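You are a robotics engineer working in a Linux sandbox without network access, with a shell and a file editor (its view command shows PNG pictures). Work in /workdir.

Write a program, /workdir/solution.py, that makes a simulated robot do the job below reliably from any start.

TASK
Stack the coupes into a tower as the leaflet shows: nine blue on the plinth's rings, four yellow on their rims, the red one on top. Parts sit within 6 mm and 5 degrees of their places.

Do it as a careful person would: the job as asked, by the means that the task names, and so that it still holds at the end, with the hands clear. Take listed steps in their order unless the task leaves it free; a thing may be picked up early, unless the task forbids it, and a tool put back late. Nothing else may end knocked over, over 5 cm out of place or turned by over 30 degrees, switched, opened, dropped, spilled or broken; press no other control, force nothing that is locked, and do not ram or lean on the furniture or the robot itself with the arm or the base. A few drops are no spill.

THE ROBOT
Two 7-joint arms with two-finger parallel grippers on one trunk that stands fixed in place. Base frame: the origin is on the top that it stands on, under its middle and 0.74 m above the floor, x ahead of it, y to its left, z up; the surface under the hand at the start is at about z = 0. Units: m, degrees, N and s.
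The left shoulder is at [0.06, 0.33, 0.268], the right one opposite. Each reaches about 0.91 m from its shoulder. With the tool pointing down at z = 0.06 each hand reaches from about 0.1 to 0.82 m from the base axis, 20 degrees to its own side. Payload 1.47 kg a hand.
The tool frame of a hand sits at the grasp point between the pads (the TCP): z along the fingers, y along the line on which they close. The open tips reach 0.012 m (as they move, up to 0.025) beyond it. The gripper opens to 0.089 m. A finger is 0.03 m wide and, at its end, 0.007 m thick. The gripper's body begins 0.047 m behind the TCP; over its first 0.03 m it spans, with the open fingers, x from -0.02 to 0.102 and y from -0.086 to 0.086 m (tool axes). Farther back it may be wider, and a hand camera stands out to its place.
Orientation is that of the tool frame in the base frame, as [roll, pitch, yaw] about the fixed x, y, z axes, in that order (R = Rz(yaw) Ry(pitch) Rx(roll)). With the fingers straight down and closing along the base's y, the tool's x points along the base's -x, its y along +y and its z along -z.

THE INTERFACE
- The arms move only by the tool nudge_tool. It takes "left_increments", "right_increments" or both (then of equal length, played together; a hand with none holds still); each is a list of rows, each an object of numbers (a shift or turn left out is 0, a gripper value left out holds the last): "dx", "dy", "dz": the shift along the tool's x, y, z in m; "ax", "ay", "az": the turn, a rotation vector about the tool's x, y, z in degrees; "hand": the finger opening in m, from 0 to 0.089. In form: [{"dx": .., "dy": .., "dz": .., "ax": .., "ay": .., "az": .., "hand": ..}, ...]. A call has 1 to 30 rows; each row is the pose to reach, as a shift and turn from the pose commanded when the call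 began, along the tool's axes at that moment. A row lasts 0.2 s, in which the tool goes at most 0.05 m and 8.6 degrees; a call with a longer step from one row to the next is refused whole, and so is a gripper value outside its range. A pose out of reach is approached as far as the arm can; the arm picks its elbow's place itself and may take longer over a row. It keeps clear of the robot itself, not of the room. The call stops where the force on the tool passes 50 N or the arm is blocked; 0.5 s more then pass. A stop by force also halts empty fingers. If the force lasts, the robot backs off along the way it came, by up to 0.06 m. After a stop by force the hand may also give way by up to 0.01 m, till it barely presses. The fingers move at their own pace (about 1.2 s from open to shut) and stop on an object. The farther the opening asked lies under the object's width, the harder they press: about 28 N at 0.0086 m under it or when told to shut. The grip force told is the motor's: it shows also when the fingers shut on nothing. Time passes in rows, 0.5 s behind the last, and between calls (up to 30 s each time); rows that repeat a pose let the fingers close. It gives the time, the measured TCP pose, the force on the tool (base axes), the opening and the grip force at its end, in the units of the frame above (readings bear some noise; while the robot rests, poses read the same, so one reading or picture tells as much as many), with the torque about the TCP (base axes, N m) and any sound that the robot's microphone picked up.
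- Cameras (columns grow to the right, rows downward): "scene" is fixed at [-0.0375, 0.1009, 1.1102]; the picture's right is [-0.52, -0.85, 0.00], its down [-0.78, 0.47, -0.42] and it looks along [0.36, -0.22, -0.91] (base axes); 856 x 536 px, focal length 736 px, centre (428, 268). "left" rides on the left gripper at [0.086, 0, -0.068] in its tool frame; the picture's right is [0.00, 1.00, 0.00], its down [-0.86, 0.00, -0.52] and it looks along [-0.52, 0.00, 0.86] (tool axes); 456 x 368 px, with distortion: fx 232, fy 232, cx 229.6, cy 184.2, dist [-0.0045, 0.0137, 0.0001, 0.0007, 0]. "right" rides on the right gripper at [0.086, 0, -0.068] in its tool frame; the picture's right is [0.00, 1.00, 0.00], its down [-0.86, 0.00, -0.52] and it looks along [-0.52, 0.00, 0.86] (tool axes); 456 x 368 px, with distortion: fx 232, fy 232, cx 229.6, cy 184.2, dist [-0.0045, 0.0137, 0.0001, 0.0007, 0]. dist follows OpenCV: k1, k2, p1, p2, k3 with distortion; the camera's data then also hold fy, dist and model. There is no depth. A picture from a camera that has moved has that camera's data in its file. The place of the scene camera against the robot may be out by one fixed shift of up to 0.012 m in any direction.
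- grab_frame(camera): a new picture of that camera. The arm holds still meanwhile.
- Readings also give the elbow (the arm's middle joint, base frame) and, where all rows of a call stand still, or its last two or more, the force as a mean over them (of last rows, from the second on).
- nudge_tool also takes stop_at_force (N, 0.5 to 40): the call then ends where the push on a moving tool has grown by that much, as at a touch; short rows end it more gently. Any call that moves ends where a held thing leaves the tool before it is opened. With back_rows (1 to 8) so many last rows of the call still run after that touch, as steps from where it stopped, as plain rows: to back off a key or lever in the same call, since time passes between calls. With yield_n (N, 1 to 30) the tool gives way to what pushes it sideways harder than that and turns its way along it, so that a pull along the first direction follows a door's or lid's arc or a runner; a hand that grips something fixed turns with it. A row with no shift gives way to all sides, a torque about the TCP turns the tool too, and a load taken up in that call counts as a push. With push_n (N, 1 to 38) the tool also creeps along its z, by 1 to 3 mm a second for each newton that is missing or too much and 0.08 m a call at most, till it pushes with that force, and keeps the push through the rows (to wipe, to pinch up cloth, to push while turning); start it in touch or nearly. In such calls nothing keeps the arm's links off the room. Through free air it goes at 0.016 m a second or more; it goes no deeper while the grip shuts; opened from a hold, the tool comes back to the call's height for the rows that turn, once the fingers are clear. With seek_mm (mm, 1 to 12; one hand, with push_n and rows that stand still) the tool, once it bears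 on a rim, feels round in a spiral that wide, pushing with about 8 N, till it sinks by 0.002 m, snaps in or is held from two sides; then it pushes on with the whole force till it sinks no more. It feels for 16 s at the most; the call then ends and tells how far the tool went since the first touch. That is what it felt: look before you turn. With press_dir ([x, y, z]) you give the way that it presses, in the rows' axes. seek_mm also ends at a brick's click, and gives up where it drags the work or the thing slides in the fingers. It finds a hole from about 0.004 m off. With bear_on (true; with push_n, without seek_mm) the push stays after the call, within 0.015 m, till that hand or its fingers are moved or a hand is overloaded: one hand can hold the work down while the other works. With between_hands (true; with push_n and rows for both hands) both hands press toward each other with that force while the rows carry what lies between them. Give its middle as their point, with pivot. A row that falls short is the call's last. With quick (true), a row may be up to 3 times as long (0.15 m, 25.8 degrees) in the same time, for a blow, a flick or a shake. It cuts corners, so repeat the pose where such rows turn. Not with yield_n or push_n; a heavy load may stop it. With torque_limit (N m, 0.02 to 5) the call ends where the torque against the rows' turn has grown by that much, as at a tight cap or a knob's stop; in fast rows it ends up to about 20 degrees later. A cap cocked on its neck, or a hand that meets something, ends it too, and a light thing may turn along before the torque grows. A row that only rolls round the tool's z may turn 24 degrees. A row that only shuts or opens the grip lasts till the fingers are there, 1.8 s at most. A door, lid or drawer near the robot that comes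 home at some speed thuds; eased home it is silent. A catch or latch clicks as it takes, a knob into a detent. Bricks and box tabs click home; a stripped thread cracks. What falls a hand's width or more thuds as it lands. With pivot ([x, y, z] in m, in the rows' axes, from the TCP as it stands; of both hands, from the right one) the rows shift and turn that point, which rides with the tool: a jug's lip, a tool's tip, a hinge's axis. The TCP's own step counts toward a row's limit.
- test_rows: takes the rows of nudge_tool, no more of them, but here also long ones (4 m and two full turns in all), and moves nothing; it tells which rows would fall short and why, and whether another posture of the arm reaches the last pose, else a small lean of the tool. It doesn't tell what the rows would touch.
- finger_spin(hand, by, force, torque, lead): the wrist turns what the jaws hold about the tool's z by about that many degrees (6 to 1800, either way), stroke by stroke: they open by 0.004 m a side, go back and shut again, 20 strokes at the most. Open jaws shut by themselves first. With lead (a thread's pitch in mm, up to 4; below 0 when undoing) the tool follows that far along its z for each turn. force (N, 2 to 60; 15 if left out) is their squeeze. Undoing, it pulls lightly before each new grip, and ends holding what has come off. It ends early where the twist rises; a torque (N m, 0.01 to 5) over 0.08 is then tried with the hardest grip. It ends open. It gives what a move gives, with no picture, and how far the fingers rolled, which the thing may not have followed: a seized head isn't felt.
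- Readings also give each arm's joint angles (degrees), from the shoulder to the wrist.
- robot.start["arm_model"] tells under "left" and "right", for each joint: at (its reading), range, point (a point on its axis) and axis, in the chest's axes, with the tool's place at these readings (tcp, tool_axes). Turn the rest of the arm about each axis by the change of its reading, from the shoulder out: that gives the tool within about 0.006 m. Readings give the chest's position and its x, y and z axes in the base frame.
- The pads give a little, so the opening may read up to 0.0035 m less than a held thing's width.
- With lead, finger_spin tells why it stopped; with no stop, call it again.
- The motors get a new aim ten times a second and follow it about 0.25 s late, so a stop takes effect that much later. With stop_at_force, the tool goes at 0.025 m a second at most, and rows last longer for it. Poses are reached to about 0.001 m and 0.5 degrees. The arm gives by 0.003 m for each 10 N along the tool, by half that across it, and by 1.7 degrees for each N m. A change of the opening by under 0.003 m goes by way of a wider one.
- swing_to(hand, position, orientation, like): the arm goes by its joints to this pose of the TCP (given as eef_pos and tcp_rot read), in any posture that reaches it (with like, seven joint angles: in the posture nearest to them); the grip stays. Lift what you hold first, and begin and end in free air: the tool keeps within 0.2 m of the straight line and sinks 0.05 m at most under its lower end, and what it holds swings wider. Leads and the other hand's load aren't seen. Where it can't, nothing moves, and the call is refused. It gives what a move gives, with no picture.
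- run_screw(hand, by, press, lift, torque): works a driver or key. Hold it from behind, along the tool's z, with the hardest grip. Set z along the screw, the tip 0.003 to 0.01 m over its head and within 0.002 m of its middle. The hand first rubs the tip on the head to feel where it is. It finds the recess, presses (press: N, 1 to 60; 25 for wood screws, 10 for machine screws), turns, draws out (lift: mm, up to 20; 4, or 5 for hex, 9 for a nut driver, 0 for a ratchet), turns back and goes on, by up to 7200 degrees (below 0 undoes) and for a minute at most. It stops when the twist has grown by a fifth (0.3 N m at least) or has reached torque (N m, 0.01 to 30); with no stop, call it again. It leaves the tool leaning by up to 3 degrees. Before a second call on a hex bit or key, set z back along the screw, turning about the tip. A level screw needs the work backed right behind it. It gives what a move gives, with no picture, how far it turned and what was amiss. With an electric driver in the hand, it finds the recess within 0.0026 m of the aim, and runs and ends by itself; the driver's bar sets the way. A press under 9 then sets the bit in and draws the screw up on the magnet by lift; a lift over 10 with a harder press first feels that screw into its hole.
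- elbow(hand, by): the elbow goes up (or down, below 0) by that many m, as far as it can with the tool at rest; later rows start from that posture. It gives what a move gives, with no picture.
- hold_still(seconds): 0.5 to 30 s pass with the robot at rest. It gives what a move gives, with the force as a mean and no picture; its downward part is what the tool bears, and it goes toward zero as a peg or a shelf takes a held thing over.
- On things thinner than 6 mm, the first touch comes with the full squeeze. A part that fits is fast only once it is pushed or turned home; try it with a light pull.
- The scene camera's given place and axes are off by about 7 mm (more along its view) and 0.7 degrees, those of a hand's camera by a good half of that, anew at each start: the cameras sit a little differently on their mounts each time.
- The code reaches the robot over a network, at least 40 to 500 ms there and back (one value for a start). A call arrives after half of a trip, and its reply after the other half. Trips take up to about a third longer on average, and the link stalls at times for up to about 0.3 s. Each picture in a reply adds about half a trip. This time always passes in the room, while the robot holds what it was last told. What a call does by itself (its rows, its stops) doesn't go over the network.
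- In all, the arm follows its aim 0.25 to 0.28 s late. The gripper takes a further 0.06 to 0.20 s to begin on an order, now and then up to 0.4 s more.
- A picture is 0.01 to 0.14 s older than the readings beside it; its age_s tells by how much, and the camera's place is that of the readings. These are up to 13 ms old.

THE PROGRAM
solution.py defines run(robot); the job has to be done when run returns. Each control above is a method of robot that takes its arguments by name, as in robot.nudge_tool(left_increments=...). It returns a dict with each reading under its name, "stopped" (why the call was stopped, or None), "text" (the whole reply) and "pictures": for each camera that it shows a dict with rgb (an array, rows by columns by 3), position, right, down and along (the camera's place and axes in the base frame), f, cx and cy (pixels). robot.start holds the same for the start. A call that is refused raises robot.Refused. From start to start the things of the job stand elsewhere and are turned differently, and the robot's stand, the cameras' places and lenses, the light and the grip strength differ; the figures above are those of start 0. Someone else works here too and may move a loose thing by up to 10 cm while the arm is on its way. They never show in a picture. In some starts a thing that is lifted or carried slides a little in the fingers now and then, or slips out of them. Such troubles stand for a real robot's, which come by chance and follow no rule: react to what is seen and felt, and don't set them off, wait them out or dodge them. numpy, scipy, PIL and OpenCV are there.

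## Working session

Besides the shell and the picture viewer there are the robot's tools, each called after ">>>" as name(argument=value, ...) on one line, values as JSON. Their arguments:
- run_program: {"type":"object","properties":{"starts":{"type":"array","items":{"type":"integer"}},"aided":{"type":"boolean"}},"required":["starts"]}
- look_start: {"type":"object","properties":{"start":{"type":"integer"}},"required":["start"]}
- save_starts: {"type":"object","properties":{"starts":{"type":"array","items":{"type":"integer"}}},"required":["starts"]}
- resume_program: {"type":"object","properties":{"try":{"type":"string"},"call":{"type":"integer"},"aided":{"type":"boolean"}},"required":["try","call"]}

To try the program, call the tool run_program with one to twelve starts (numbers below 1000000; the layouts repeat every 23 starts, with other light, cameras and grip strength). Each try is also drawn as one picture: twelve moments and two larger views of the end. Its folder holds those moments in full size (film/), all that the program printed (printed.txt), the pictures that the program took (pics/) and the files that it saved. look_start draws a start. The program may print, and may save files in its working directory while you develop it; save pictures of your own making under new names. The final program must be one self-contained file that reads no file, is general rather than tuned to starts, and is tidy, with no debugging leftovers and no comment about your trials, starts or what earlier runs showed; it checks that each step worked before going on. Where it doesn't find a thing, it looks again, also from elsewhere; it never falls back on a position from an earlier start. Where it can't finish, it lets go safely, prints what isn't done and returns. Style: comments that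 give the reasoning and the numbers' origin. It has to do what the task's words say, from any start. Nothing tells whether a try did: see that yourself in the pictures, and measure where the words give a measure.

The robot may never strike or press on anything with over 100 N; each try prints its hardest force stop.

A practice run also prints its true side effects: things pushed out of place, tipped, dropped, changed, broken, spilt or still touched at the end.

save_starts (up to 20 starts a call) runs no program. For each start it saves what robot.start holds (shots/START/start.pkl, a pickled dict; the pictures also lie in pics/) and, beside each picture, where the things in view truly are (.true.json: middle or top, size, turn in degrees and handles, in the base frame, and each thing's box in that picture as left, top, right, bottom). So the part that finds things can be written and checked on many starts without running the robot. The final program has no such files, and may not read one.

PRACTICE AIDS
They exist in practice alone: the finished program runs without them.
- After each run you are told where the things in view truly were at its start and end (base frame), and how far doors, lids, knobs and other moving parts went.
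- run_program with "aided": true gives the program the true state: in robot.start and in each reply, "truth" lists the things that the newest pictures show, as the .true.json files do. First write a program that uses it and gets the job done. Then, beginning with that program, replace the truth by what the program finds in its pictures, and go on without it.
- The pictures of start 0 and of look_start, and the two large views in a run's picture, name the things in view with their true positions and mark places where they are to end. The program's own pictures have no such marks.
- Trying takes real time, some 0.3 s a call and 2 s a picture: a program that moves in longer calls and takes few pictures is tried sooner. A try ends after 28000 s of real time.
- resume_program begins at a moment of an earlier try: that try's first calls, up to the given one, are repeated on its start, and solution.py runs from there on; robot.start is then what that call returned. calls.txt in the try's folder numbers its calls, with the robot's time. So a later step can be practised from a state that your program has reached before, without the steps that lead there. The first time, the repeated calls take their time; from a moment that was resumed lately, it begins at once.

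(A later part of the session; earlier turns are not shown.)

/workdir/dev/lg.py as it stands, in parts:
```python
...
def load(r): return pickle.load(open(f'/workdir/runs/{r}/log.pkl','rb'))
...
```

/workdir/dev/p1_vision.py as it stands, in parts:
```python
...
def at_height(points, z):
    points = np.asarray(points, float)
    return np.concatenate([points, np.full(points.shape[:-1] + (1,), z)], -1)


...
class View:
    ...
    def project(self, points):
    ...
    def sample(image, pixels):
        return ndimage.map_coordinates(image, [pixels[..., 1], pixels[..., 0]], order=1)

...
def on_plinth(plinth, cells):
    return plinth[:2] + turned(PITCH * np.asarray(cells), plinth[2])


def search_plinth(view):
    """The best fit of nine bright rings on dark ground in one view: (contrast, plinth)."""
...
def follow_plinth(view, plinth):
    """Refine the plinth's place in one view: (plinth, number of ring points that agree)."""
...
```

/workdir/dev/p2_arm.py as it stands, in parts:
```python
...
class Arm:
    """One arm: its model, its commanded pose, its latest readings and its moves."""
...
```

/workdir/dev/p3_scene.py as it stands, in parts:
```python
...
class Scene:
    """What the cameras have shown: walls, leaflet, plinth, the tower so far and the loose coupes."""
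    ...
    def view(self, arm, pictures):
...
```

```bash
cd /workdir/dev; cat ../runs/017_start153/dbg.txt | cut -c1-220 | head -70; cat lg.py; cat state.py views.py
```

```text
[0] room: leaflet [ 0.538  0.06  -3.   ] walls [-0.56  0.62] 0.56
[0] home left [  0.32   0.48   0.36 180.     0.    30.  ] [  8.22 -39.24 -25.   125.31 -15.52  91.15  18.04]
[0] home right [  0.34  -0.43   0.36 180.     0.   -20.  ] [ 18.24 -39.24 -25.   125.32 -15.52  91.14  18.06]
[8] cal left 0.16 26 [ 0.3041 -0.0328  0.0424]
[11] cal left 0.13 23 [ 0.3065 -0.0335  0.711 ]
[14] cal left 0.15 19 [ 0.3033 -0.0291  0.3895]
[14] room: leaflet [ 0.538  0.06  -3.   ] walls [-0.56  0.64] 0.52
[14] home left [  0.4    0.45   0.36 180.     0.    20.  ] [ 64.03 -51.47 -50.   114.19 -37.73 101.74  38.51]
[14] home right [  0.34  -0.43   0.36 180.     0.   -20.  ] [ 18.24 -39.24 -25.   125.32 -15.52  91.14  18.06]
[20] cal right 0.18 18 [ 0.3065 -0.0314  1.3454]
[23] cal right 0.13 23 [ 0.3071 -0.029   0.4866]
[26] cal right 0.17 23 [ 0.305  -0.0337  0.285 ]
[26] room: leaflet [ 0.538  0.06  -3.   ] walls [-0.56  0.62] 0.51
[26] home left [  0.32   0.48   0.36 180.     0.    30.  ] [  8.22 -39.24 -25.   125.31 -15.52  91.15  18.04]
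[26] home right [  0.34  -0.43   0.36 180.     0.   -20.  ] [ 18.24 -39.24 -25.   125.32 -15.52  91.14  18.06]
[36] cal left 0.15 17 [ 0.3037 -0.0291  0.5227]
[39] cal left 0.14 24 [ 0.3064 -0.0334  0.5182]
[42] cal left 0.16 22 [ 0.3039 -0.0321  0.0115]
[42] room: leaflet [0.53 0.06 0.  ] walls [-0.56  0.64] 0.56
[42] home left [  0.4    0.45   0.36 180.     0.    20.  ] [ 64.03 -51.47 -50.   114.19 -37.73 101.74  38.51]
[42] home right [  0.34  -0.43   0.36 180.     0.   -20.  ] [ 18.24 -39.24 -25.   125.32 -15.52  91.14  18.06]
[49] cal right 0.17 23 [ 0.3049 -0.0337  0.2348]
[52] cal right 0.13 26 [ 0.3068 -0.0288  0.7396]
[57] cal right 0.19 20 [ 0.3071 -0.0316  0.9692]
[57] room: leaflet [0.53 0.06 0.  ] walls [-0.56  0.64] 0.55
[57] TROUBLE the plinth's rings were not seen well enough [  0.348   0.022   0.22  180.     -0.049 -49.263] 
[69] home left [  0.4    0.45   0.36 180.     0.    20.  ] [ 64.03 -51.47 -50.   114.19 -37.73 101.74  38.51]
[69] home right [  0.34  -0.43   0.36 180.     0.   -20.  ] [ 18.24 -39.24 -25.   125.32 -15.52  91.14  18.06]
[80] cal left 0.16 71 [ 0.2986 -0.0169  0.1996]
[83] cal left 0.11 68 [ 0.2936 -0.02    0.2792]
[86] cal left 0.16 77 [ 0.2904 -0.0181  0.1444]
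[86] room: leaflet [0.662 0.2   6.   ] walls [-0.42   0.768] 0.29
[86] home left [  0.29   0.61   0.36 180.     0.    50.  ] [ 34.03 -51.47 -50.   114.19 -37.73 101.74  38.51]
[86] home right [  0.41  -0.27   0.36 180.     0.    10.  ] [-22.7  -25.55  25.   117.21  10.52  86.27 -10.58]
[88] TROUBLE the left arm stopped: stopped in row 27 (left hand): the force on the tool passed its limit at 57 N (the readings are from after the stop); the commanded pose is now the measured one [  0.305   0.582   0.356
[90] home left [  0.29   0.61   0.36 180.     0.    50.  ] [ 34.03 -51.47 -50.   114.19 -37.73 101.74  38.51]
[90] home right [  0.36  -0.28   0.36 180.     0.    10.  ] [-28.22 -39.24  25.   125.32  15.51  91.14 -18.04]
[96] TROUBLE the left arm stopped: it fell short [   0.364   -0.096    0.242  181.8      0.1   -154.7  ] 
[98] home left [  0.29   0.61   0.36 180.     0.    50.  ] [ 34.03 -51.47 -50.   114.19 -37.73 101.74  38.51]
[98] home right [  0.36  -0.28   0.36 180.     0.    10.  ] [-28.22 -39.24  25.   125.32  15.51  91.14 -18.04]
[101] cal left 0.16 22 [ 0.304  -0.0321  0.2451]
[104] cal left 0.13 24 [ 0.3065 -0.0336  0.5727]
[107] cal left 0.15 16 [ 0.3031 -0.029   0.286 ]
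[107] room: leaflet [  0.39    0.168 -12.   ] walls [-0.452  0.776] 0.15
[107] home left [  0.29   0.61   0.36 180.     0.    50.  ] [ 34.03 -51.47 -50.   114.19 -37.73 101.74  38.51]
[107] home right [  0.42  -0.33   0.36 180.     0.     0.  ] [-32.7  -25.55  25.   117.21  10.52  86.27 -10.58]
[109] TROUBLE the left arm stopped: stopped in row 18 (left hand): the force on the tool passed its limit at 59 N (the readings are from after the stop); the commanded pose is now the measured one [  0.303   0.576   0.35
[111] home left [  0.29   0.61   0.36 180.     0.    50.  ] [ 34.03 -51.47 -50.   114.19 -37.73 101.74  38.51]
[111] home right [  0.42  -0.33   0.36 180.     0.     0.  ] [-32.7  -25.55  25.   117.21  10.52  86.27 -10.58]
[118] cal left 0.16 23 [ 0.3043 -0.0324  0.0626]
[121] cal left 0.13 22 [ 0.3065 -0.0334  0.5851]
[126] cal left 0.15 15 [ 0.3032 -0.0293  0.2563]
[126] room: leaflet [0.538 0.048 0.   ] walls [-0.644  0.596] 0.81
[126] home left [  0.32   0.48   0.36 180.     0.    30.  ] [  8.22 -39.24 -25.   125.31 -15.52  91.15  18.04]
[126] home right [  0.29  -0.52   0.36 180.     0.   -40.  ] [ -1.76 -39.24 -25.   125.32 -15.52  91.14  18.06]
[134] cal right 0.17 21 [ 0.3049 -0.0336  0.3301]
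[137] cal right 0.13 24 [ 0.3068 -0.0286  0.7737]
[140] cal right 0.18 20 [ 0.3067 -0.0316  1.4344]
[140] room: leaflet [0.53  0.048 3.   ] walls [-0.644  0.596] 0.81
[140] home left [  0.32   0.48   0.36 180.     0.    30.  ] [  8.22 -39.24 -25.   125.31 -15.52  91.15  18.04]
[140] home right [  0.29  -0.52   0.36 180.     0.   -40.  ] [ -1.76 -39.24 -25.   125.32 -15.52  91.14  18.06]
[145] cal left 0.16 21 [ 0.3042 -0.0325  0.4388]
[148] cal left 0.13 23 [ 0.3065 -0.0335  0.5742]
[151] cal left 0.15 18 [ 0.3037 -0.0291  0.5258]
[151] room: leaflet [0.53  0.052 0.   ] walls [-0.64  0.6 ] 0.8
[151] home left [  0.32   0.48   0.36 180.     0.    30.  ] [  8.22 -39.24 -25.   125.31 -15.52  91.15  18.04]
[151] home right [  0.29  -0.52   0.36 180.     0.   -40.  ] [ -1.76 -39.24 -25.   125.32 -15.52  91.14  18.06]
[157] cal right 0.15 23 [ 0.3048 -0.0337  0.4154]
[160] cal right 0.13 25 [ 0.3068 -0.0288  0.7629]
[163] cal right 0.18 17 [ 0.3065 -0.0316  1.348 ]
import sys, pickle, numpy as np
np.set_printoptions(suppress=True, linewidth=200)
def load(r): return pickle.load(open(f'/workdir/runs/{r}/log.pkl','rb'))
if __name__=='__main__':
    L=load(sys.argv[1]); a,b=int(sys.argv[2]),int(sys.argv[3])
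    for i,(n,k,r) in list(enumerate(L))[a:b+1]:
        s='left' if 'left_increments' in k or k.get('hand')=='left' or k.get('camera')=='left' else 'right'
        if n in('nudge_tool','swing_to'):
            print(i,n,s,len(k.get(s+'_increments',[])),'t',r.get('t'),np.round(r[s+'_eef_pos'],3),np.round(r[s+'_tcp_rot']),np.round(r[s+'_joint angles']),'gap',r[s+'_finger_gap'],'F',r[s+'_wrist_force'],(r['stopped'] or '')[:70])
        else: print(i,n,k.get('camera',''),r.get('text','')[:60] if n=='test_rows' else '')
"""Rebuild arms, scene and pilot at a call of a logged run, from the truth."""
import sys, types, re, os
sys.dont_write_bytecode = True
sys.path.insert(0, '/workdir')
import numpy as np, lg, solution as S
def state(run, call, plinth=None):
    L = lg.load(run); rob = types.SimpleNamespace(start=L[0][2]); arms = [S.Arm(rob, s) for s in ('left', 'right')]
    for n, k, r in L[1:call + 1]:
        if 'left_eef_pos' in r:
            for a in arms:
                a.reading = r; a.pose = a.pose_at(a.read('eef_pos'), a.outward * a.angles[6]); a.pose = a.measured()
    txt = open(f'/workdir/runs/{run}/' + ('dbg.txt' if os.path.exists(f'/workdir/runs/{run}/dbg.txt') else 'printed.txt')).read()
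    m = re.search(r'plinth at \[(.*?)\].*leaflet at \[(.*?)\]', txt)
    sc = object.__new__(S.Scene); sc.plinth, sc.leaflet = (np.array(g.split(), float) for g in m.groups()); sc.arms = arms
    m = re.search(r'middle (\S+)', txt); sc.middle, sc.doubt = float(m.group(1)) if m else sc.plinth[1], 0
    sc.slots = []; sc.loose = []
    for n, k, r in L[:call + 1][::-1][:1] + [x for x in L[:call + 1][::-1] if x[0] == 'grab_frame'][:3]:
        for t in r.get('truth') or []:
            if t['name'].endswith('coupe') and not any(np.linalg.norm(c.along(0.039) - t['centre']) < 0.03 for c in sc.loose):
                sc.loose.append(S.Coupe(t['name'].split()[0], np.subtract(t['centre'], (0, 0, 0.039))))
    pilot = S.Pilot(arms, sc); pilot.find_homes()
    return arms, sc, pilot
"""Calibrated views of a logged run: [(call, view, reading, truth)]."""
import sys, types, glob, os
sys.dont_write_bytecode = True
sys.path.insert(0, '/workdir')
import numpy as np, cv2, lg, solution as S
S.OUT = None
def files(run): return sorted(glob.glob(f'/workdir/runs/{run}/pics/*.png'), key=lambda f: int(os.path.basename(f).split('_')[0]))[3:]
def rgb(run, i, cam): return cv2.imread(f'/workdir/runs/{run}/pics/000_{cam}.png' if i is None else files(run)[i])[..., ::-1].copy()
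class Run:
    def __init__(self, run):
        self.run, self.L = run, lg.load(run); L = self.L
        st = dict(L[0][2]); st['pictures'] = {c: dict(p, rgb=rgb(run, None, c)) for c, p in st['pictures'].items()}
        rob = types.SimpleNamespace(start=st); self.arms = [S.Arm(rob, s) for s in ('left', 'right')]
        self.scene = S.Scene(rob, self.arms); self.calls = [i for i, x in enumerate(L) if x[0] == 'grab_frame']
        assert len(files(run)) == len(self.calls), (len(files(run)), len(self.calls))
        sight = []
        for i in [i for i in self.calls if L[i][1]['camera'] != 'scene'][:7]:
            v = self.view(i); c, rough = S.search_plinth(v)
            if c > 0.15:
                rough, n = S.follow_plinth(v, rough)
                if n > 60: sight.append((v, rough))
        for v in [self.scene.first_views[0]] + [self.view(i) for i in self.calls[:10] if L[i][1]['camera'] == 'scene'][:1]:
            c, rough = S.search_plinth(v)
            if c > 0.2: sight.append((v, S.follow_plinth(v, rough)[0]))
        self.scene.plinth, m, self.err = S.calibrate(sight); self.scene.mounts.update(m)
    def at(self, i):
        r = next(x[2] for x in self.L[:i + 1][::-1] if 'left_eef_pos' in x[2])
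        for a in self.arms:
            a.reading = r; a.pose = a.pose_at(a.read('eef_pos'), a.outward * a.angles[6]); a.pose = a.measured()
    def view(self, i):
        self.at(i); cam = self.L[i][1]['camera']
        return self.scene.view({a.side: a for a in self.arms}.get(cam), {cam: dict(self.L[i][2]['pictures'][cam], rgb=rgb(self.run, self.calls.index(i), cam))})
    def truth(self, i): return [t for t in self.L[i][2].get('truth') or [] if t['name'].endswith('coupe')]
```

View /workdir/runs/017_start153/film.png

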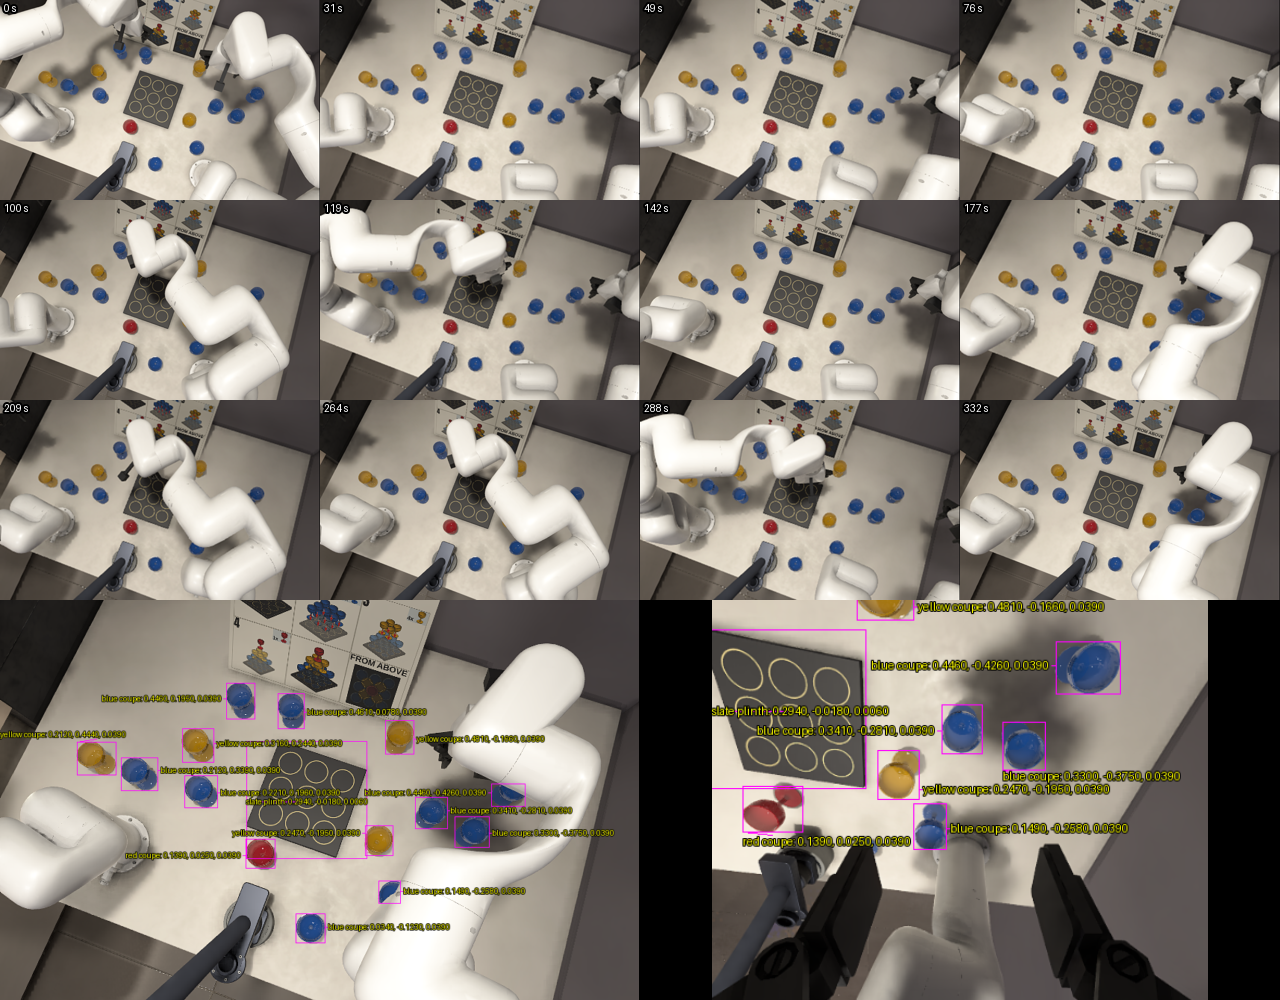

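```bash
cd /workdir/dev; ls ../runs/017_start153/pics | head -20; python3 -c "
import cv2, glob, numpy as np
fs=sorted(glob.glob('../runs/017_start153/pics/*.png'))
a=[cv2.imread(f) for f in fs[3:9]]
b=np.vstack([np.hstack(a[:3]),np.hstack(a[3:6])]); cv2.imwrite('z.png',b); print(fs[3:9])"
```

```text
000_left.json
000_left.png
000_right.json
000_right.png
000_scene.json
000_scene.png
009_left.json
009_left.png
013_left.json
013_left.png
016_left.json
016_left.png
024_right.json
024_right.png
028_right.json
028_right.png
031_right.json
031_right.png
044_left.json
044_left.png
['../runs/017_start153/pics/009_left.png', '../runs/017_start153/pics/013_left.png', '../runs/017_start153/pics/016_left.png', '../runs/017_start153/pics/024_right.png', '../runs/017_start153/pics/028_right.png', '../runs/017_start153/pics/031_right.png']
```

View /workdir/dev/z.png

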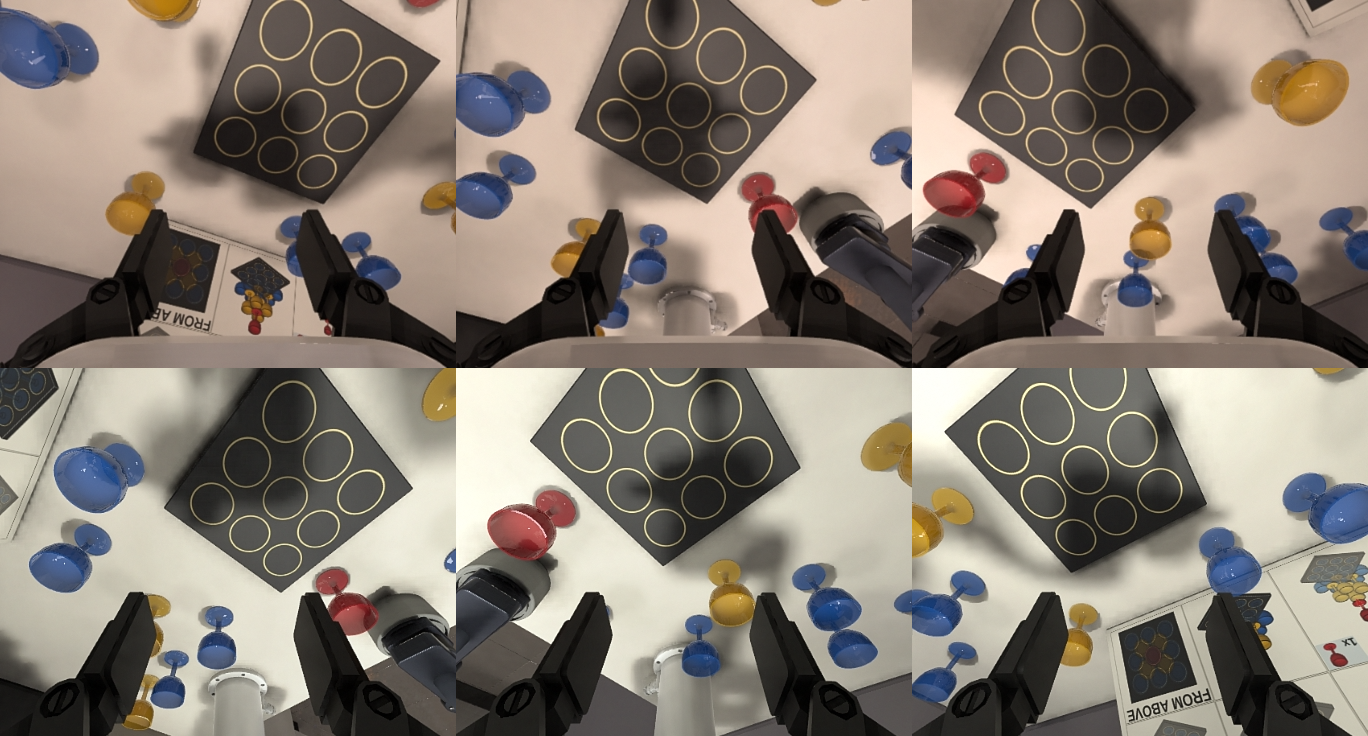

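```bash
cd /workdir/dev; cat > t8.py <<'E'
import sys, types, views as V, numpy as np, cv2, lg
S=V.S
run='017_start153'
R=object.__new__(V.Run); R.run=run; R.L=L=lg.load(run)
st = dict(L[0][2]); st['pictures'] = {c: dict(p, rgb=V.rgb(run, None, c)) for c, p in st['pictures'].items()}
rob = types.SimpleNamespace(start=st); R.arms = [S.Arm(rob, s) for s in ('left', 'right')]
R.scene = S.Scene(rob, R.arms); R.calls = [i for i, x in enumerate(L) if x[0] == 'grab_frame']
print([t for t in st['truth'] if 'plinth' in t['name']])
out=[]
for v in [R.scene.first_views[0]]+[R.view(i) for i in R.calls[:7]]:
    c,r=S.search_plinth(v); p,n=S.follow_plinth(v,r); print(v.camera,round(c,2),r.round(4),p.round(4),n, v.position.round(4))
    g=np.stack(np.meshgrid(np.arange(-.12,.12,.0007),np.arange(-.12,.12,.0007),indexing='ij'),-1)+p[:2]
    im=cv2.cvtColor(np.uint8(np.clip(v.sample(v.grey,v.project(S.at_height(g,0.012))),0,1)*255),cv2.COLOR_GRAY2BGR)
    for q in S.on_plinth(p,S.RINGS):
        x,y=(q-p[:2]+.12)/.0007; cv2.circle(im,(int(y*16),int(x*16)),int(.0256/.0007*16),(0,0,255),1,cv2.LINE_AA,4)
    out.append(im)
cv2.imwrite('z.png',np.vstack([np.hstack(out[:4]),np.hstack(out[4:8])]))
E
python3 t8.py
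```

```text
[0] room: leaflet [ 0.538  0.06  -3.   ] walls [-0.56  0.62] 0.56
[{'name': 'slate plinth', 'centre': [0.294, -0.018, 0.006], 'size': [0.21, 0.21, 0.012], 'yaw': -90.0, 'tilt': 0, 'foot_top_z': [0.0, 0.012]}]
scene 0.25 [ 0.304 -0.032  1.   ] [ 0.3031 -0.0329  0.4816] 211 [ 0.0596 -0.152   1.107 ]
left 0.16 [ 0.29  -0.018  1.   ] [ 0.2906 -0.0191  0.0948] 71 [ 0.2635 -0.1238  0.2867]
left 0.13 [ 0.292 -0.022  1.   ] [ 0.2935 -0.0208  0.1775] 72 [ 0.3297 -0.0693  0.2877]
left 0.15 [ 0.3   -0.018  1.   ] [ 0.2991 -0.0181  0.3348] 71 [ 0.4045 -0.0285  0.2883]
right 0.18 [ 0.294 -0.018  1.   ] [ 0.2949 -0.0185  0.2797] 130 [ 0.4043 -0.0432  0.2872]
right 0.13 [ 0.294 -0.016  1.   ] [ 0.293 -0.015  0.311] 138 [0.333  0.0035 0.2872]
right 0.17 [ 0.292 -0.018  1.   ] [ 0.2906 -0.0196  0.2614] 153 [0.2732 0.0658 0.2873]
left 0.15 [ 0.3   -0.018  1.   ] [ 0.2993 -0.018   0.2808] 68 [ 0.4053 -0.0285  0.2873]
```

View /workdir/dev/z.png

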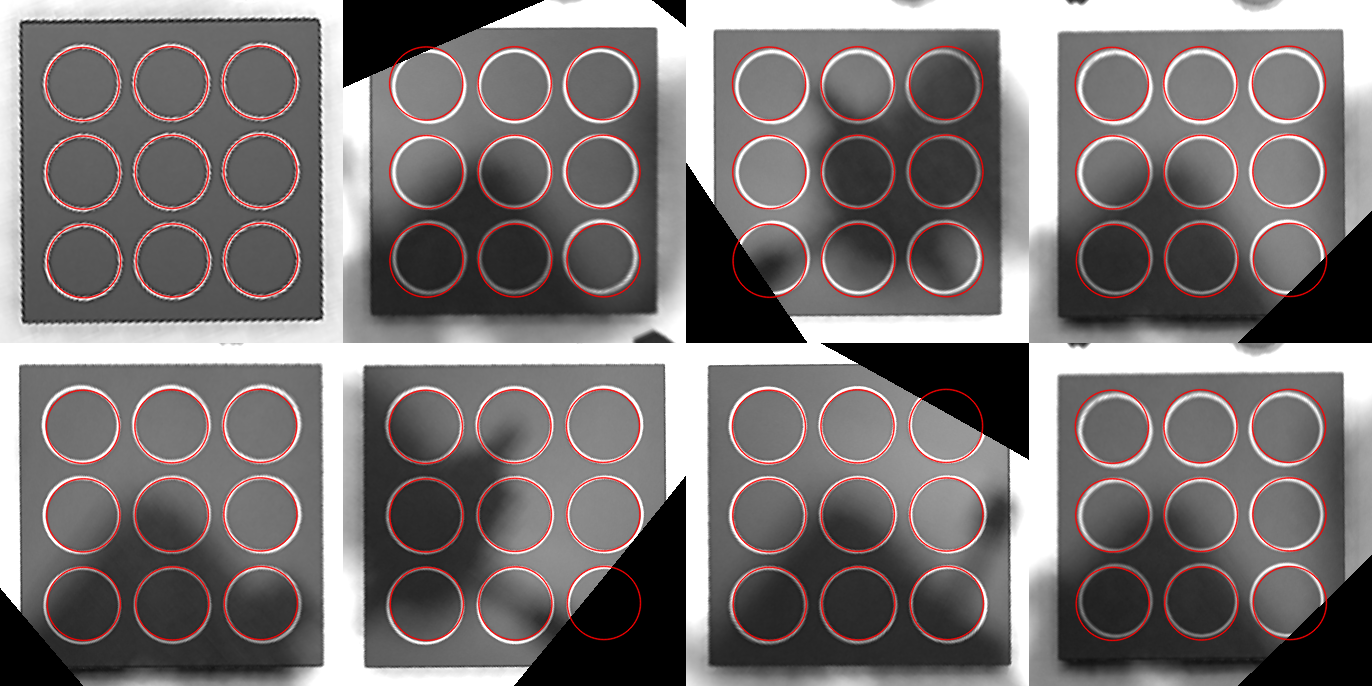

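```bash
cd /workdir/dev; grep -v "  tower\|home \|  new .* scene" ../runs/017_start141/dbg.txt | cut -c1-210 | head -130
```

```text
[0] room: leaflet [ 0.494 -0.08   6.   ] walls [-0.7    0.512] 0.29
[13] cal left 0.32 216 [ 0.224  -0.0951 12.4945]
[16] cal left 0.28 206 [ 0.2225 -0.0929 12.4779]
[19] cal left 0.31 207 [ 0.2209 -0.0954 12.4135]
[19] room: leaflet [ 0.494 -0.08   6.   ] walls [-0.7    0.512] 0.29
[26] cal right 0.22 73 [ 0.2254 -0.0953 12.463 ]
[29] cal right 0.23 73 [ 0.2212 -0.0965 12.4919]
[34] cal right 0.23 75 [ 0.2236 -0.0922 12.4196]
[34] room: leaflet [ 0.494 -0.08   6.   ] walls [-0.7    0.512] 0.3
[41] cal scene 0.29 216 [ 0.2263 -0.1    12.656 ]
[41] cal scene 0.29 216 [ 0.2263 -0.1    12.6565]
[41] room: leaflet [ 0.494 -0.08   6.   ] walls [-0.72  0.52] 0.81
[41] front [1. 1.] [25.7 28.3 15.  13.7] 
 [[0.3 0.9 0.9 0.9 0.9 0.9 0.9 0.9 0.9 0.2 0.9 0.9 0.9 0.3]
 [2.2 1.5 0.9 1.4 1.  0.9 0.9 0.9 0.9 0.4 0.9 0.9 0.9 0.2]]
[41] plinth at [ 0.2226 -0.095  12.181 ], rings fit to 0.16 mm; leaflet at [ 0.494 -0.08   6.   ]; middle -0.100
[41]   no leave right [ 0.159 -0.434  0.   ] 0 20 -> [ 0.23 -0.53  0.  ] 0 [ 0.047 -0.005  0.129  0.129] [  0.29  -0.6    0.29 180.    20.   -49.66]
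[41]   no leave right [ 0.159 -0.434  0.   ] 0 20 -> [ 0.23 -0.53  0.  ] -44 [ 0.047 -0.01   0.076  0.124] [  0.23  -0.58   0.19 180.    20.   -94.66]
[51] pick right yellow [ 0.1609 -0.4346  0.    ] moved [ 2.3 -0.5  0. ] 0.95 gap 0.0544 27.7 twist -1 pitch 20.0 swivels [None, None, None] [None, None, None]
[55]   held [ 0.1  0.7 -1.3] tilt 0.4 0.77 gap 0.0544
[58]   down True [-0.   0.1 -0.9]
[61] None: off by [ 0.6 -0.1  0. ] mm 0.73 right 102.2 [ 0.17 -0.56  0.  ]
[69] pick right blue [ 0.417  -0.0284  0.    ] moved [0.6 2.5 0. ] 0.97 gap 0.0551 28.1 twist 15 pitch 0.0 swivels [None, None, None] [None, None, -25]
[76]   held [-0.1  1.3  1.8] tilt 1.4 0.96 gap 0.0551
[76]   plinth 142 [ 0.4 -0.2 -0.1]
[76] TROUBLE there is no room for the coupe as it is held now [  0.189  -0.148   0.109 180.      0.     57.185] 
[79]   held [-0.4 -0.3  0.1] tilt 1.2 0.94 gap 0.0551
[87]   held [0.2 0.9 0.7] tilt 0.5 1.0 gap 0.0551
[87]   plinth 163 [-0.5 -0.9 -0. ]
[87] TROUBLE there is no room for the coupe as it is held now [  0.186  -0.148   0.107 180.706  -1.037 117.205] 
[90]   held [-0.2 -0.2 -0.7] tilt 0.5 0.96 gap 0.0551
[96]   held [-0.1 -1.4 -1.7] tilt 0.4 0.98 gap 0.0551
[99]   down True [0.3 0.4 0.1]
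[102] None: off by [-0.3 -0.   0. ] mm 0.95 right 183.4 [ 0.38 -0.23  0.  ]
[108] pick right blue [ 0.3803 -0.23    0.    ] moved [ 0.6 -0.   0. ] 1.0 gap 0.0554 28.2 twist 15 pitch 0.0 swivels [None, None, None] [None, None, -25]
[115]   held [-0.   0.9  0.3] tilt 1.3 0.84 gap 0.0554
[115]   plinth 140 [ 0.4 -0.1 -0.1]
[115] TROUBLE there is no room for the coupe as it is held now [  0.189  -0.148   0.109 179.98   -0.04   57.145] 
[118]   held [-0.2 -0.4  0. ] tilt 1.0 0.9 gap 0.0554
[124]   held [-0.  -0.3 -0.4] tilt 0.3 0.94 gap 0.0554
[127]   down True [-0.1  0.   0.4]
[130] None: off by [-0.4  0.2  0. ] mm 0.96 right 234.7 [ 0.38 -0.02  0.  ]
[136] pick right blue [ 0.3794 -0.0199  0.    ] moved [-0.2 -0.1  0. ] 0.94 gap 0.0557 28.1 twist 0 pitch 0.0 swivels [None, None, None] [None, None, -25]
[142]   held [-1.3  0.7 -0.9] tilt 1.2 0.87 gap 0.0557
[142]   plinth 143 [ 0.1 -0.2 -0.1]
[142] TROUBLE there is no room for the coupe as it is held now [  0.189  -0.148   0.109 180.     -0.02   57.145] 
[145]   held [-0.1 -0.   1.1] tilt 1.4 0.85 gap 0.0557
[151]   held [ 0.5  0.  -1.7] tilt 0.6 0.93 gap 0.0557
[154]   down True [ 0.3  0.4 -0.8]
[157] None: off by [ 0.2 -0.4  0. ] mm 0.99 right 284.3 [0.14 0.07 0.  ]
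[165] pick right blue [ 0.423  -0.1498  0.    ] moved [1.6 0.5 0. ] 0.98 gap 0.0546 27.4 twist 0 pitch 0.0 swivels [None, None, None] [None, None, -25]
[171]   held [-1.1  0.7  0.2] tilt 1.3 0.9 gap 0.0546
[171]   plinth 140 [ 0.  -0.1 -0.1]
[171] TROUBLE there is no room for the coupe as it is held now [  0.189  -0.148   0.109 180.02    0.     57.225] 
[174]   held [ 0.3 -0.5 -0.2] tilt 1.1 0.9 gap 0.0546
[180]   held [-0.2 -0.  -1.5] tilt 0.9 0.9 gap 0.0546
[183]   down True [ 0.1  0.3 -1.2]
[186] None: off by [0.5 0.8 0. ] mm 0.9 right 336.7 [ 0.41 -0.14  0.  ]
[192] pick right blue [ 0.4096 -0.1395  0.    ] moved [-0.9 -0.3  0. ] 0.95 gap 0.0546 28.0 twist 30 pitch 0.0 swivels [None, None, None] [None, None, -25]
[196] TROUBLE the blue coupe slipped out [  0.189  -0.147   0.203 179.999  -0.048  57.139] 
[199]   hint [ 0.188 -0.147] ['blue']
[205]   stray fits [(np.float64(2.36), array([ 0.105, -0.212,  0.027]), 97), (np.float64(2.39), array([ 0.105, -0.212,  0.027]), 97), (np.float64(2.38), array([ 0.105, -0.212,  0.027]), 97), (np.float64(2.36), 
[205]   stray blue [ 0.1222 -0.2001  0.03  ] 97 -145
[205] searched; missing [] 14
[205]   no carry left [ 0.212 -0.323  0.   ] 75 0 -> [ 0.175 -0.169  0.012] 134 things [0.044 0.05  0.018 0.   ]
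[205]   no carry left [ 0.212 -0.323  0.   ] 105 0 -> [ 0.175 -0.169  0.012] 134 things [0.044 0.05  0.018 0.   ]
[205]   no carry left [ 0.212 -0.323  0.   ] 45 0 -> [ 0.175 -0.169  0.012] 134 things [0.025 0.05  0.018 0.   ]
[205]   no carry left [ 0.212 -0.323  0.   ] 135 0 -> [ 0.175 -0.169  0.012] 134 things [0.031 0.05  0.018 0.   ]
[217] pick right blue [ 0.2138 -0.3214  0.    ] moved [1.8 1.8 0. ] 0.98 gap 0.0556 28.0 twist -30 pitch 20.0 swivels [None, None, None] [None, None, None]
[221]   held [ 0.2  0.8 -1.3] tilt 0.5 0.85 gap 0.0556
[224]   down True [ 0.2  0.1 -0.8]
[227] None: off by [ 0.4 -0.7  0. ] mm 0.78 right 404.9 [ 0.29 -0.44  0.  ]
[235] pick right blue [ 0.1546 -0.1787  0.0347] moved [ 0.6 -0.7 -0. ] 0.81 gap 0.056 28.0 twist -35 pitch 32.0 swivels [None, None, None] [None, None, None]
[240]   held [ 0.8  0.6 -0.4] tilt 89.4 0.87 gap 0.056
[241] TROUBLE the coupe met something on its way in [  0.353  -0.15    0.052 179.7    38.1   -20.8  ] 
[244]   held [-0.3  0.   0.5] tilt 90.0 0.9 gap 0.056
[249]   held [-0.3 -0.4 -1.1] tilt 89.7 0.93 gap 0.056
[250] TROUBLE the coupe met something on its way in [  0.353  -0.149   0.052 180.5    38.    -20.2  ] 
[253]   held [0.2 0.3 1. ] tilt 90.4 0.93 gap 0.0555
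[258]   held [-0.2  0.4 -0.7] tilt 89.4 0.93 gap 0.0555
[261]   down True [ 0.1  0.  -1.7]
[264] None: off by [ 2.7 -4.3  0. ] mm 0.59 right 476.1 [ 0.41  -0.17   0.028]
[273] pick right blue [ 0.4092 -0.1703  0.028 ] moved [-3.4  4.   0. ] 0.6 gap 0.0553 27.9 twist 79 pitch 20.0 swivels [None, None, None] [None, -25, None]
[282]   held [ 3.  -3.2 -2.1] tilt 4.3 0.73 gap 0.0553
[285]   down True [ 0.   0.1 -0.1]
[288] None: off by [-0.6 -0.   0. ] mm 0.98 right 520.2 [ 0.41 -0.11  0.  ]
[296] pick right blue [ 0.4097 -0.1101  0.    ] moved [ 0.2 -0.1  0. ] 0.92 gap 0.0552 28.1 twist -89 pitch 0.0 swivels [None, None, None] [None, None, -25]
[302]   held [-0.1  0.7  1.2] tilt 1.5 0.94 gap 0.0552
[302]   plinth 144 [ 0.3 -0.3 -0.1]
[302] TROUBLE there is no room for the coupe as it is held now [  0.189  -0.148   0.109 180.     -0.02   57.165] 
[305]   held [-0.5 -0.3  0.6] tilt 1.3 0.96 gap 0.0552
[311]   held [-0.9 -0.4 -2.7] tilt 0.2 0.9 gap 0.0552
[314]   down True [-0.9  0.4 -0.4]
[317] None: off by [-0.5  0.1  0. ] mm 0.94 right 575.0 [ 0.41 -0.08  0.  ]
[323] pick right blue [ 0.4095 -0.08    0.    ] moved [ 0.  -0.1  0. ] 0.95 gap 0.055 27.8 twist 0 pitch 0.0 swivels [None, None, None] [None, None, -25]
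[329]   held [-0.5  1.   0.5] tilt 1.4 0.92 gap 0.055
[329]   plinth 142 [ 0.2 -0.2 -0.1]
[329] TROUBLE there is no room for the coupe as it is held now [  0.189  -0.148   0.109 180.06    0.     57.145] 
[332]   held [-0.2 -0.7  0.1] tilt 1.6 0.9 gap 0.055
[338]   held [-0.2 -0.7 -1.6] tilt 0.4 0.94 gap 0.055
[341]   down True [-0.4  0.5 -0.7]
[344] None: off by [-0.4  0.6  0. ] mm 0.9 right 624.3 [ 0.41 -0.23  0.  ]
[350] pick right blue [ 0.3089 -0.2893  0.    ] moved [ 0.7 -0.1  0. ] 0.95 gap 0.0547 27.6 twist 0 pitch 0.0 swivels [None, None, None] [None, None, -25]
[356]   held [-0.9 -0.   1.7] tilt 1.2 0.96 gap 0.0547
[356]   plinth 142 [ 0.1 -0.4 -0.1]
[356] TROUBLE there is no room for the coupe as it is held now [  0.189  -0.148   0.109 180.     -0.02   57.145] 
[359]   held [-0.7  0.4 -0.5] tilt 1.4 0.94 gap 0.0547
[365]   held [-0.2 -1.  -2.1] tilt 0.4 0.94 gap 0.0547
[368]   down True [-0.   0.5 -0.5]
[371] None: off by [0.5 0.2 0. ] mm 0.99 right 674.5 [ 0.41 -0.05  0.  ]
[377] pick right blue [ 0.4101 -0.0501  0.    ] moved [-0.4 -0.3  0. ] 0.94 gap 0.0546 28.5 twist 0 pitch 0.0 swivels [None, None, None] [None, None, -25]
[383]   held [-0.3  0.9  0.8] tilt 1.2 0.9 gap 0.0546
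[383]   plinth 142 [ 0.3 -0.1 -0.1]
[383] TROUBLE there is no room for the coupe as it is held now [  0.189  -0.148   0.109 180.     -0.02   57.165] 
[386]   held [-1.1 -0.4 -0.7] tilt 1.5 0.94 gap 0.0546
[392]   held [ 0.6  0.6 -0.9] tilt 0.3 0.94 gap 0.0542
[395]   down True [0.6 0.1 0.1]
[398] None: off by [ 0.2 -1.   0. ] mm 0.96 right 723.2 [0.38 0.01 0.  ]
[404] pick right blue [0.3801 0.0086 0.    ] moved [-0.1 -0.5  0. ] 0.97 gap 0.0542 28.2 twist 0 pitch 0.0 swivels [None, None, None] [None, None, -25]
[410]   held [-0.1  0.8  0.7] tilt 1.4 0.94 gap 0.0542
[410]   plinth 142 [ 0.3 -0.3 -0.1]
[410] TROUBLE there is no room for the coupe as it is held now [  0.189  -0.148   0.109 179.98   -0.04   57.185] 
[413]   held [-0.3 -0.6 -0.3] tilt 1.4 0.94 gap 0.0542
[419]   held [-0.4 -0.1 -1.4] tilt 0.2 0.98 gap 0.0542
[422]   down True [ 0.5  0.3 -0.5]
[425] None: off by [1.1 0.3 0. ] mm 0.98 right 772.6 [ 0.41 -0.02  0.  ]
[431] pick right blue [ 0.4112 -0.0197  0.    ] moved [ 0.1 -0.   0. ] 0.98 gap 0.0555 27.4 twist -15 pitch 0.0 swivels [None, None, None] [None, None, -25]
[435] TROUBLE the blue coupe slipped out [  0.188  -0.147   0.304 180.     -0.3    57.   ] 
[438]   hint [ 0.188 -0.147] ['blue']
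[444]   stray fits [(np.float64(1.48), array([ 0.151, -0.072,  0.038]), 88), (np.float64(1.47), array([ 0.151, -0.072,  0.038]), 88), (np.float64(1.47), array([ 0.151, -0.072,  0.038]), 88)]
```

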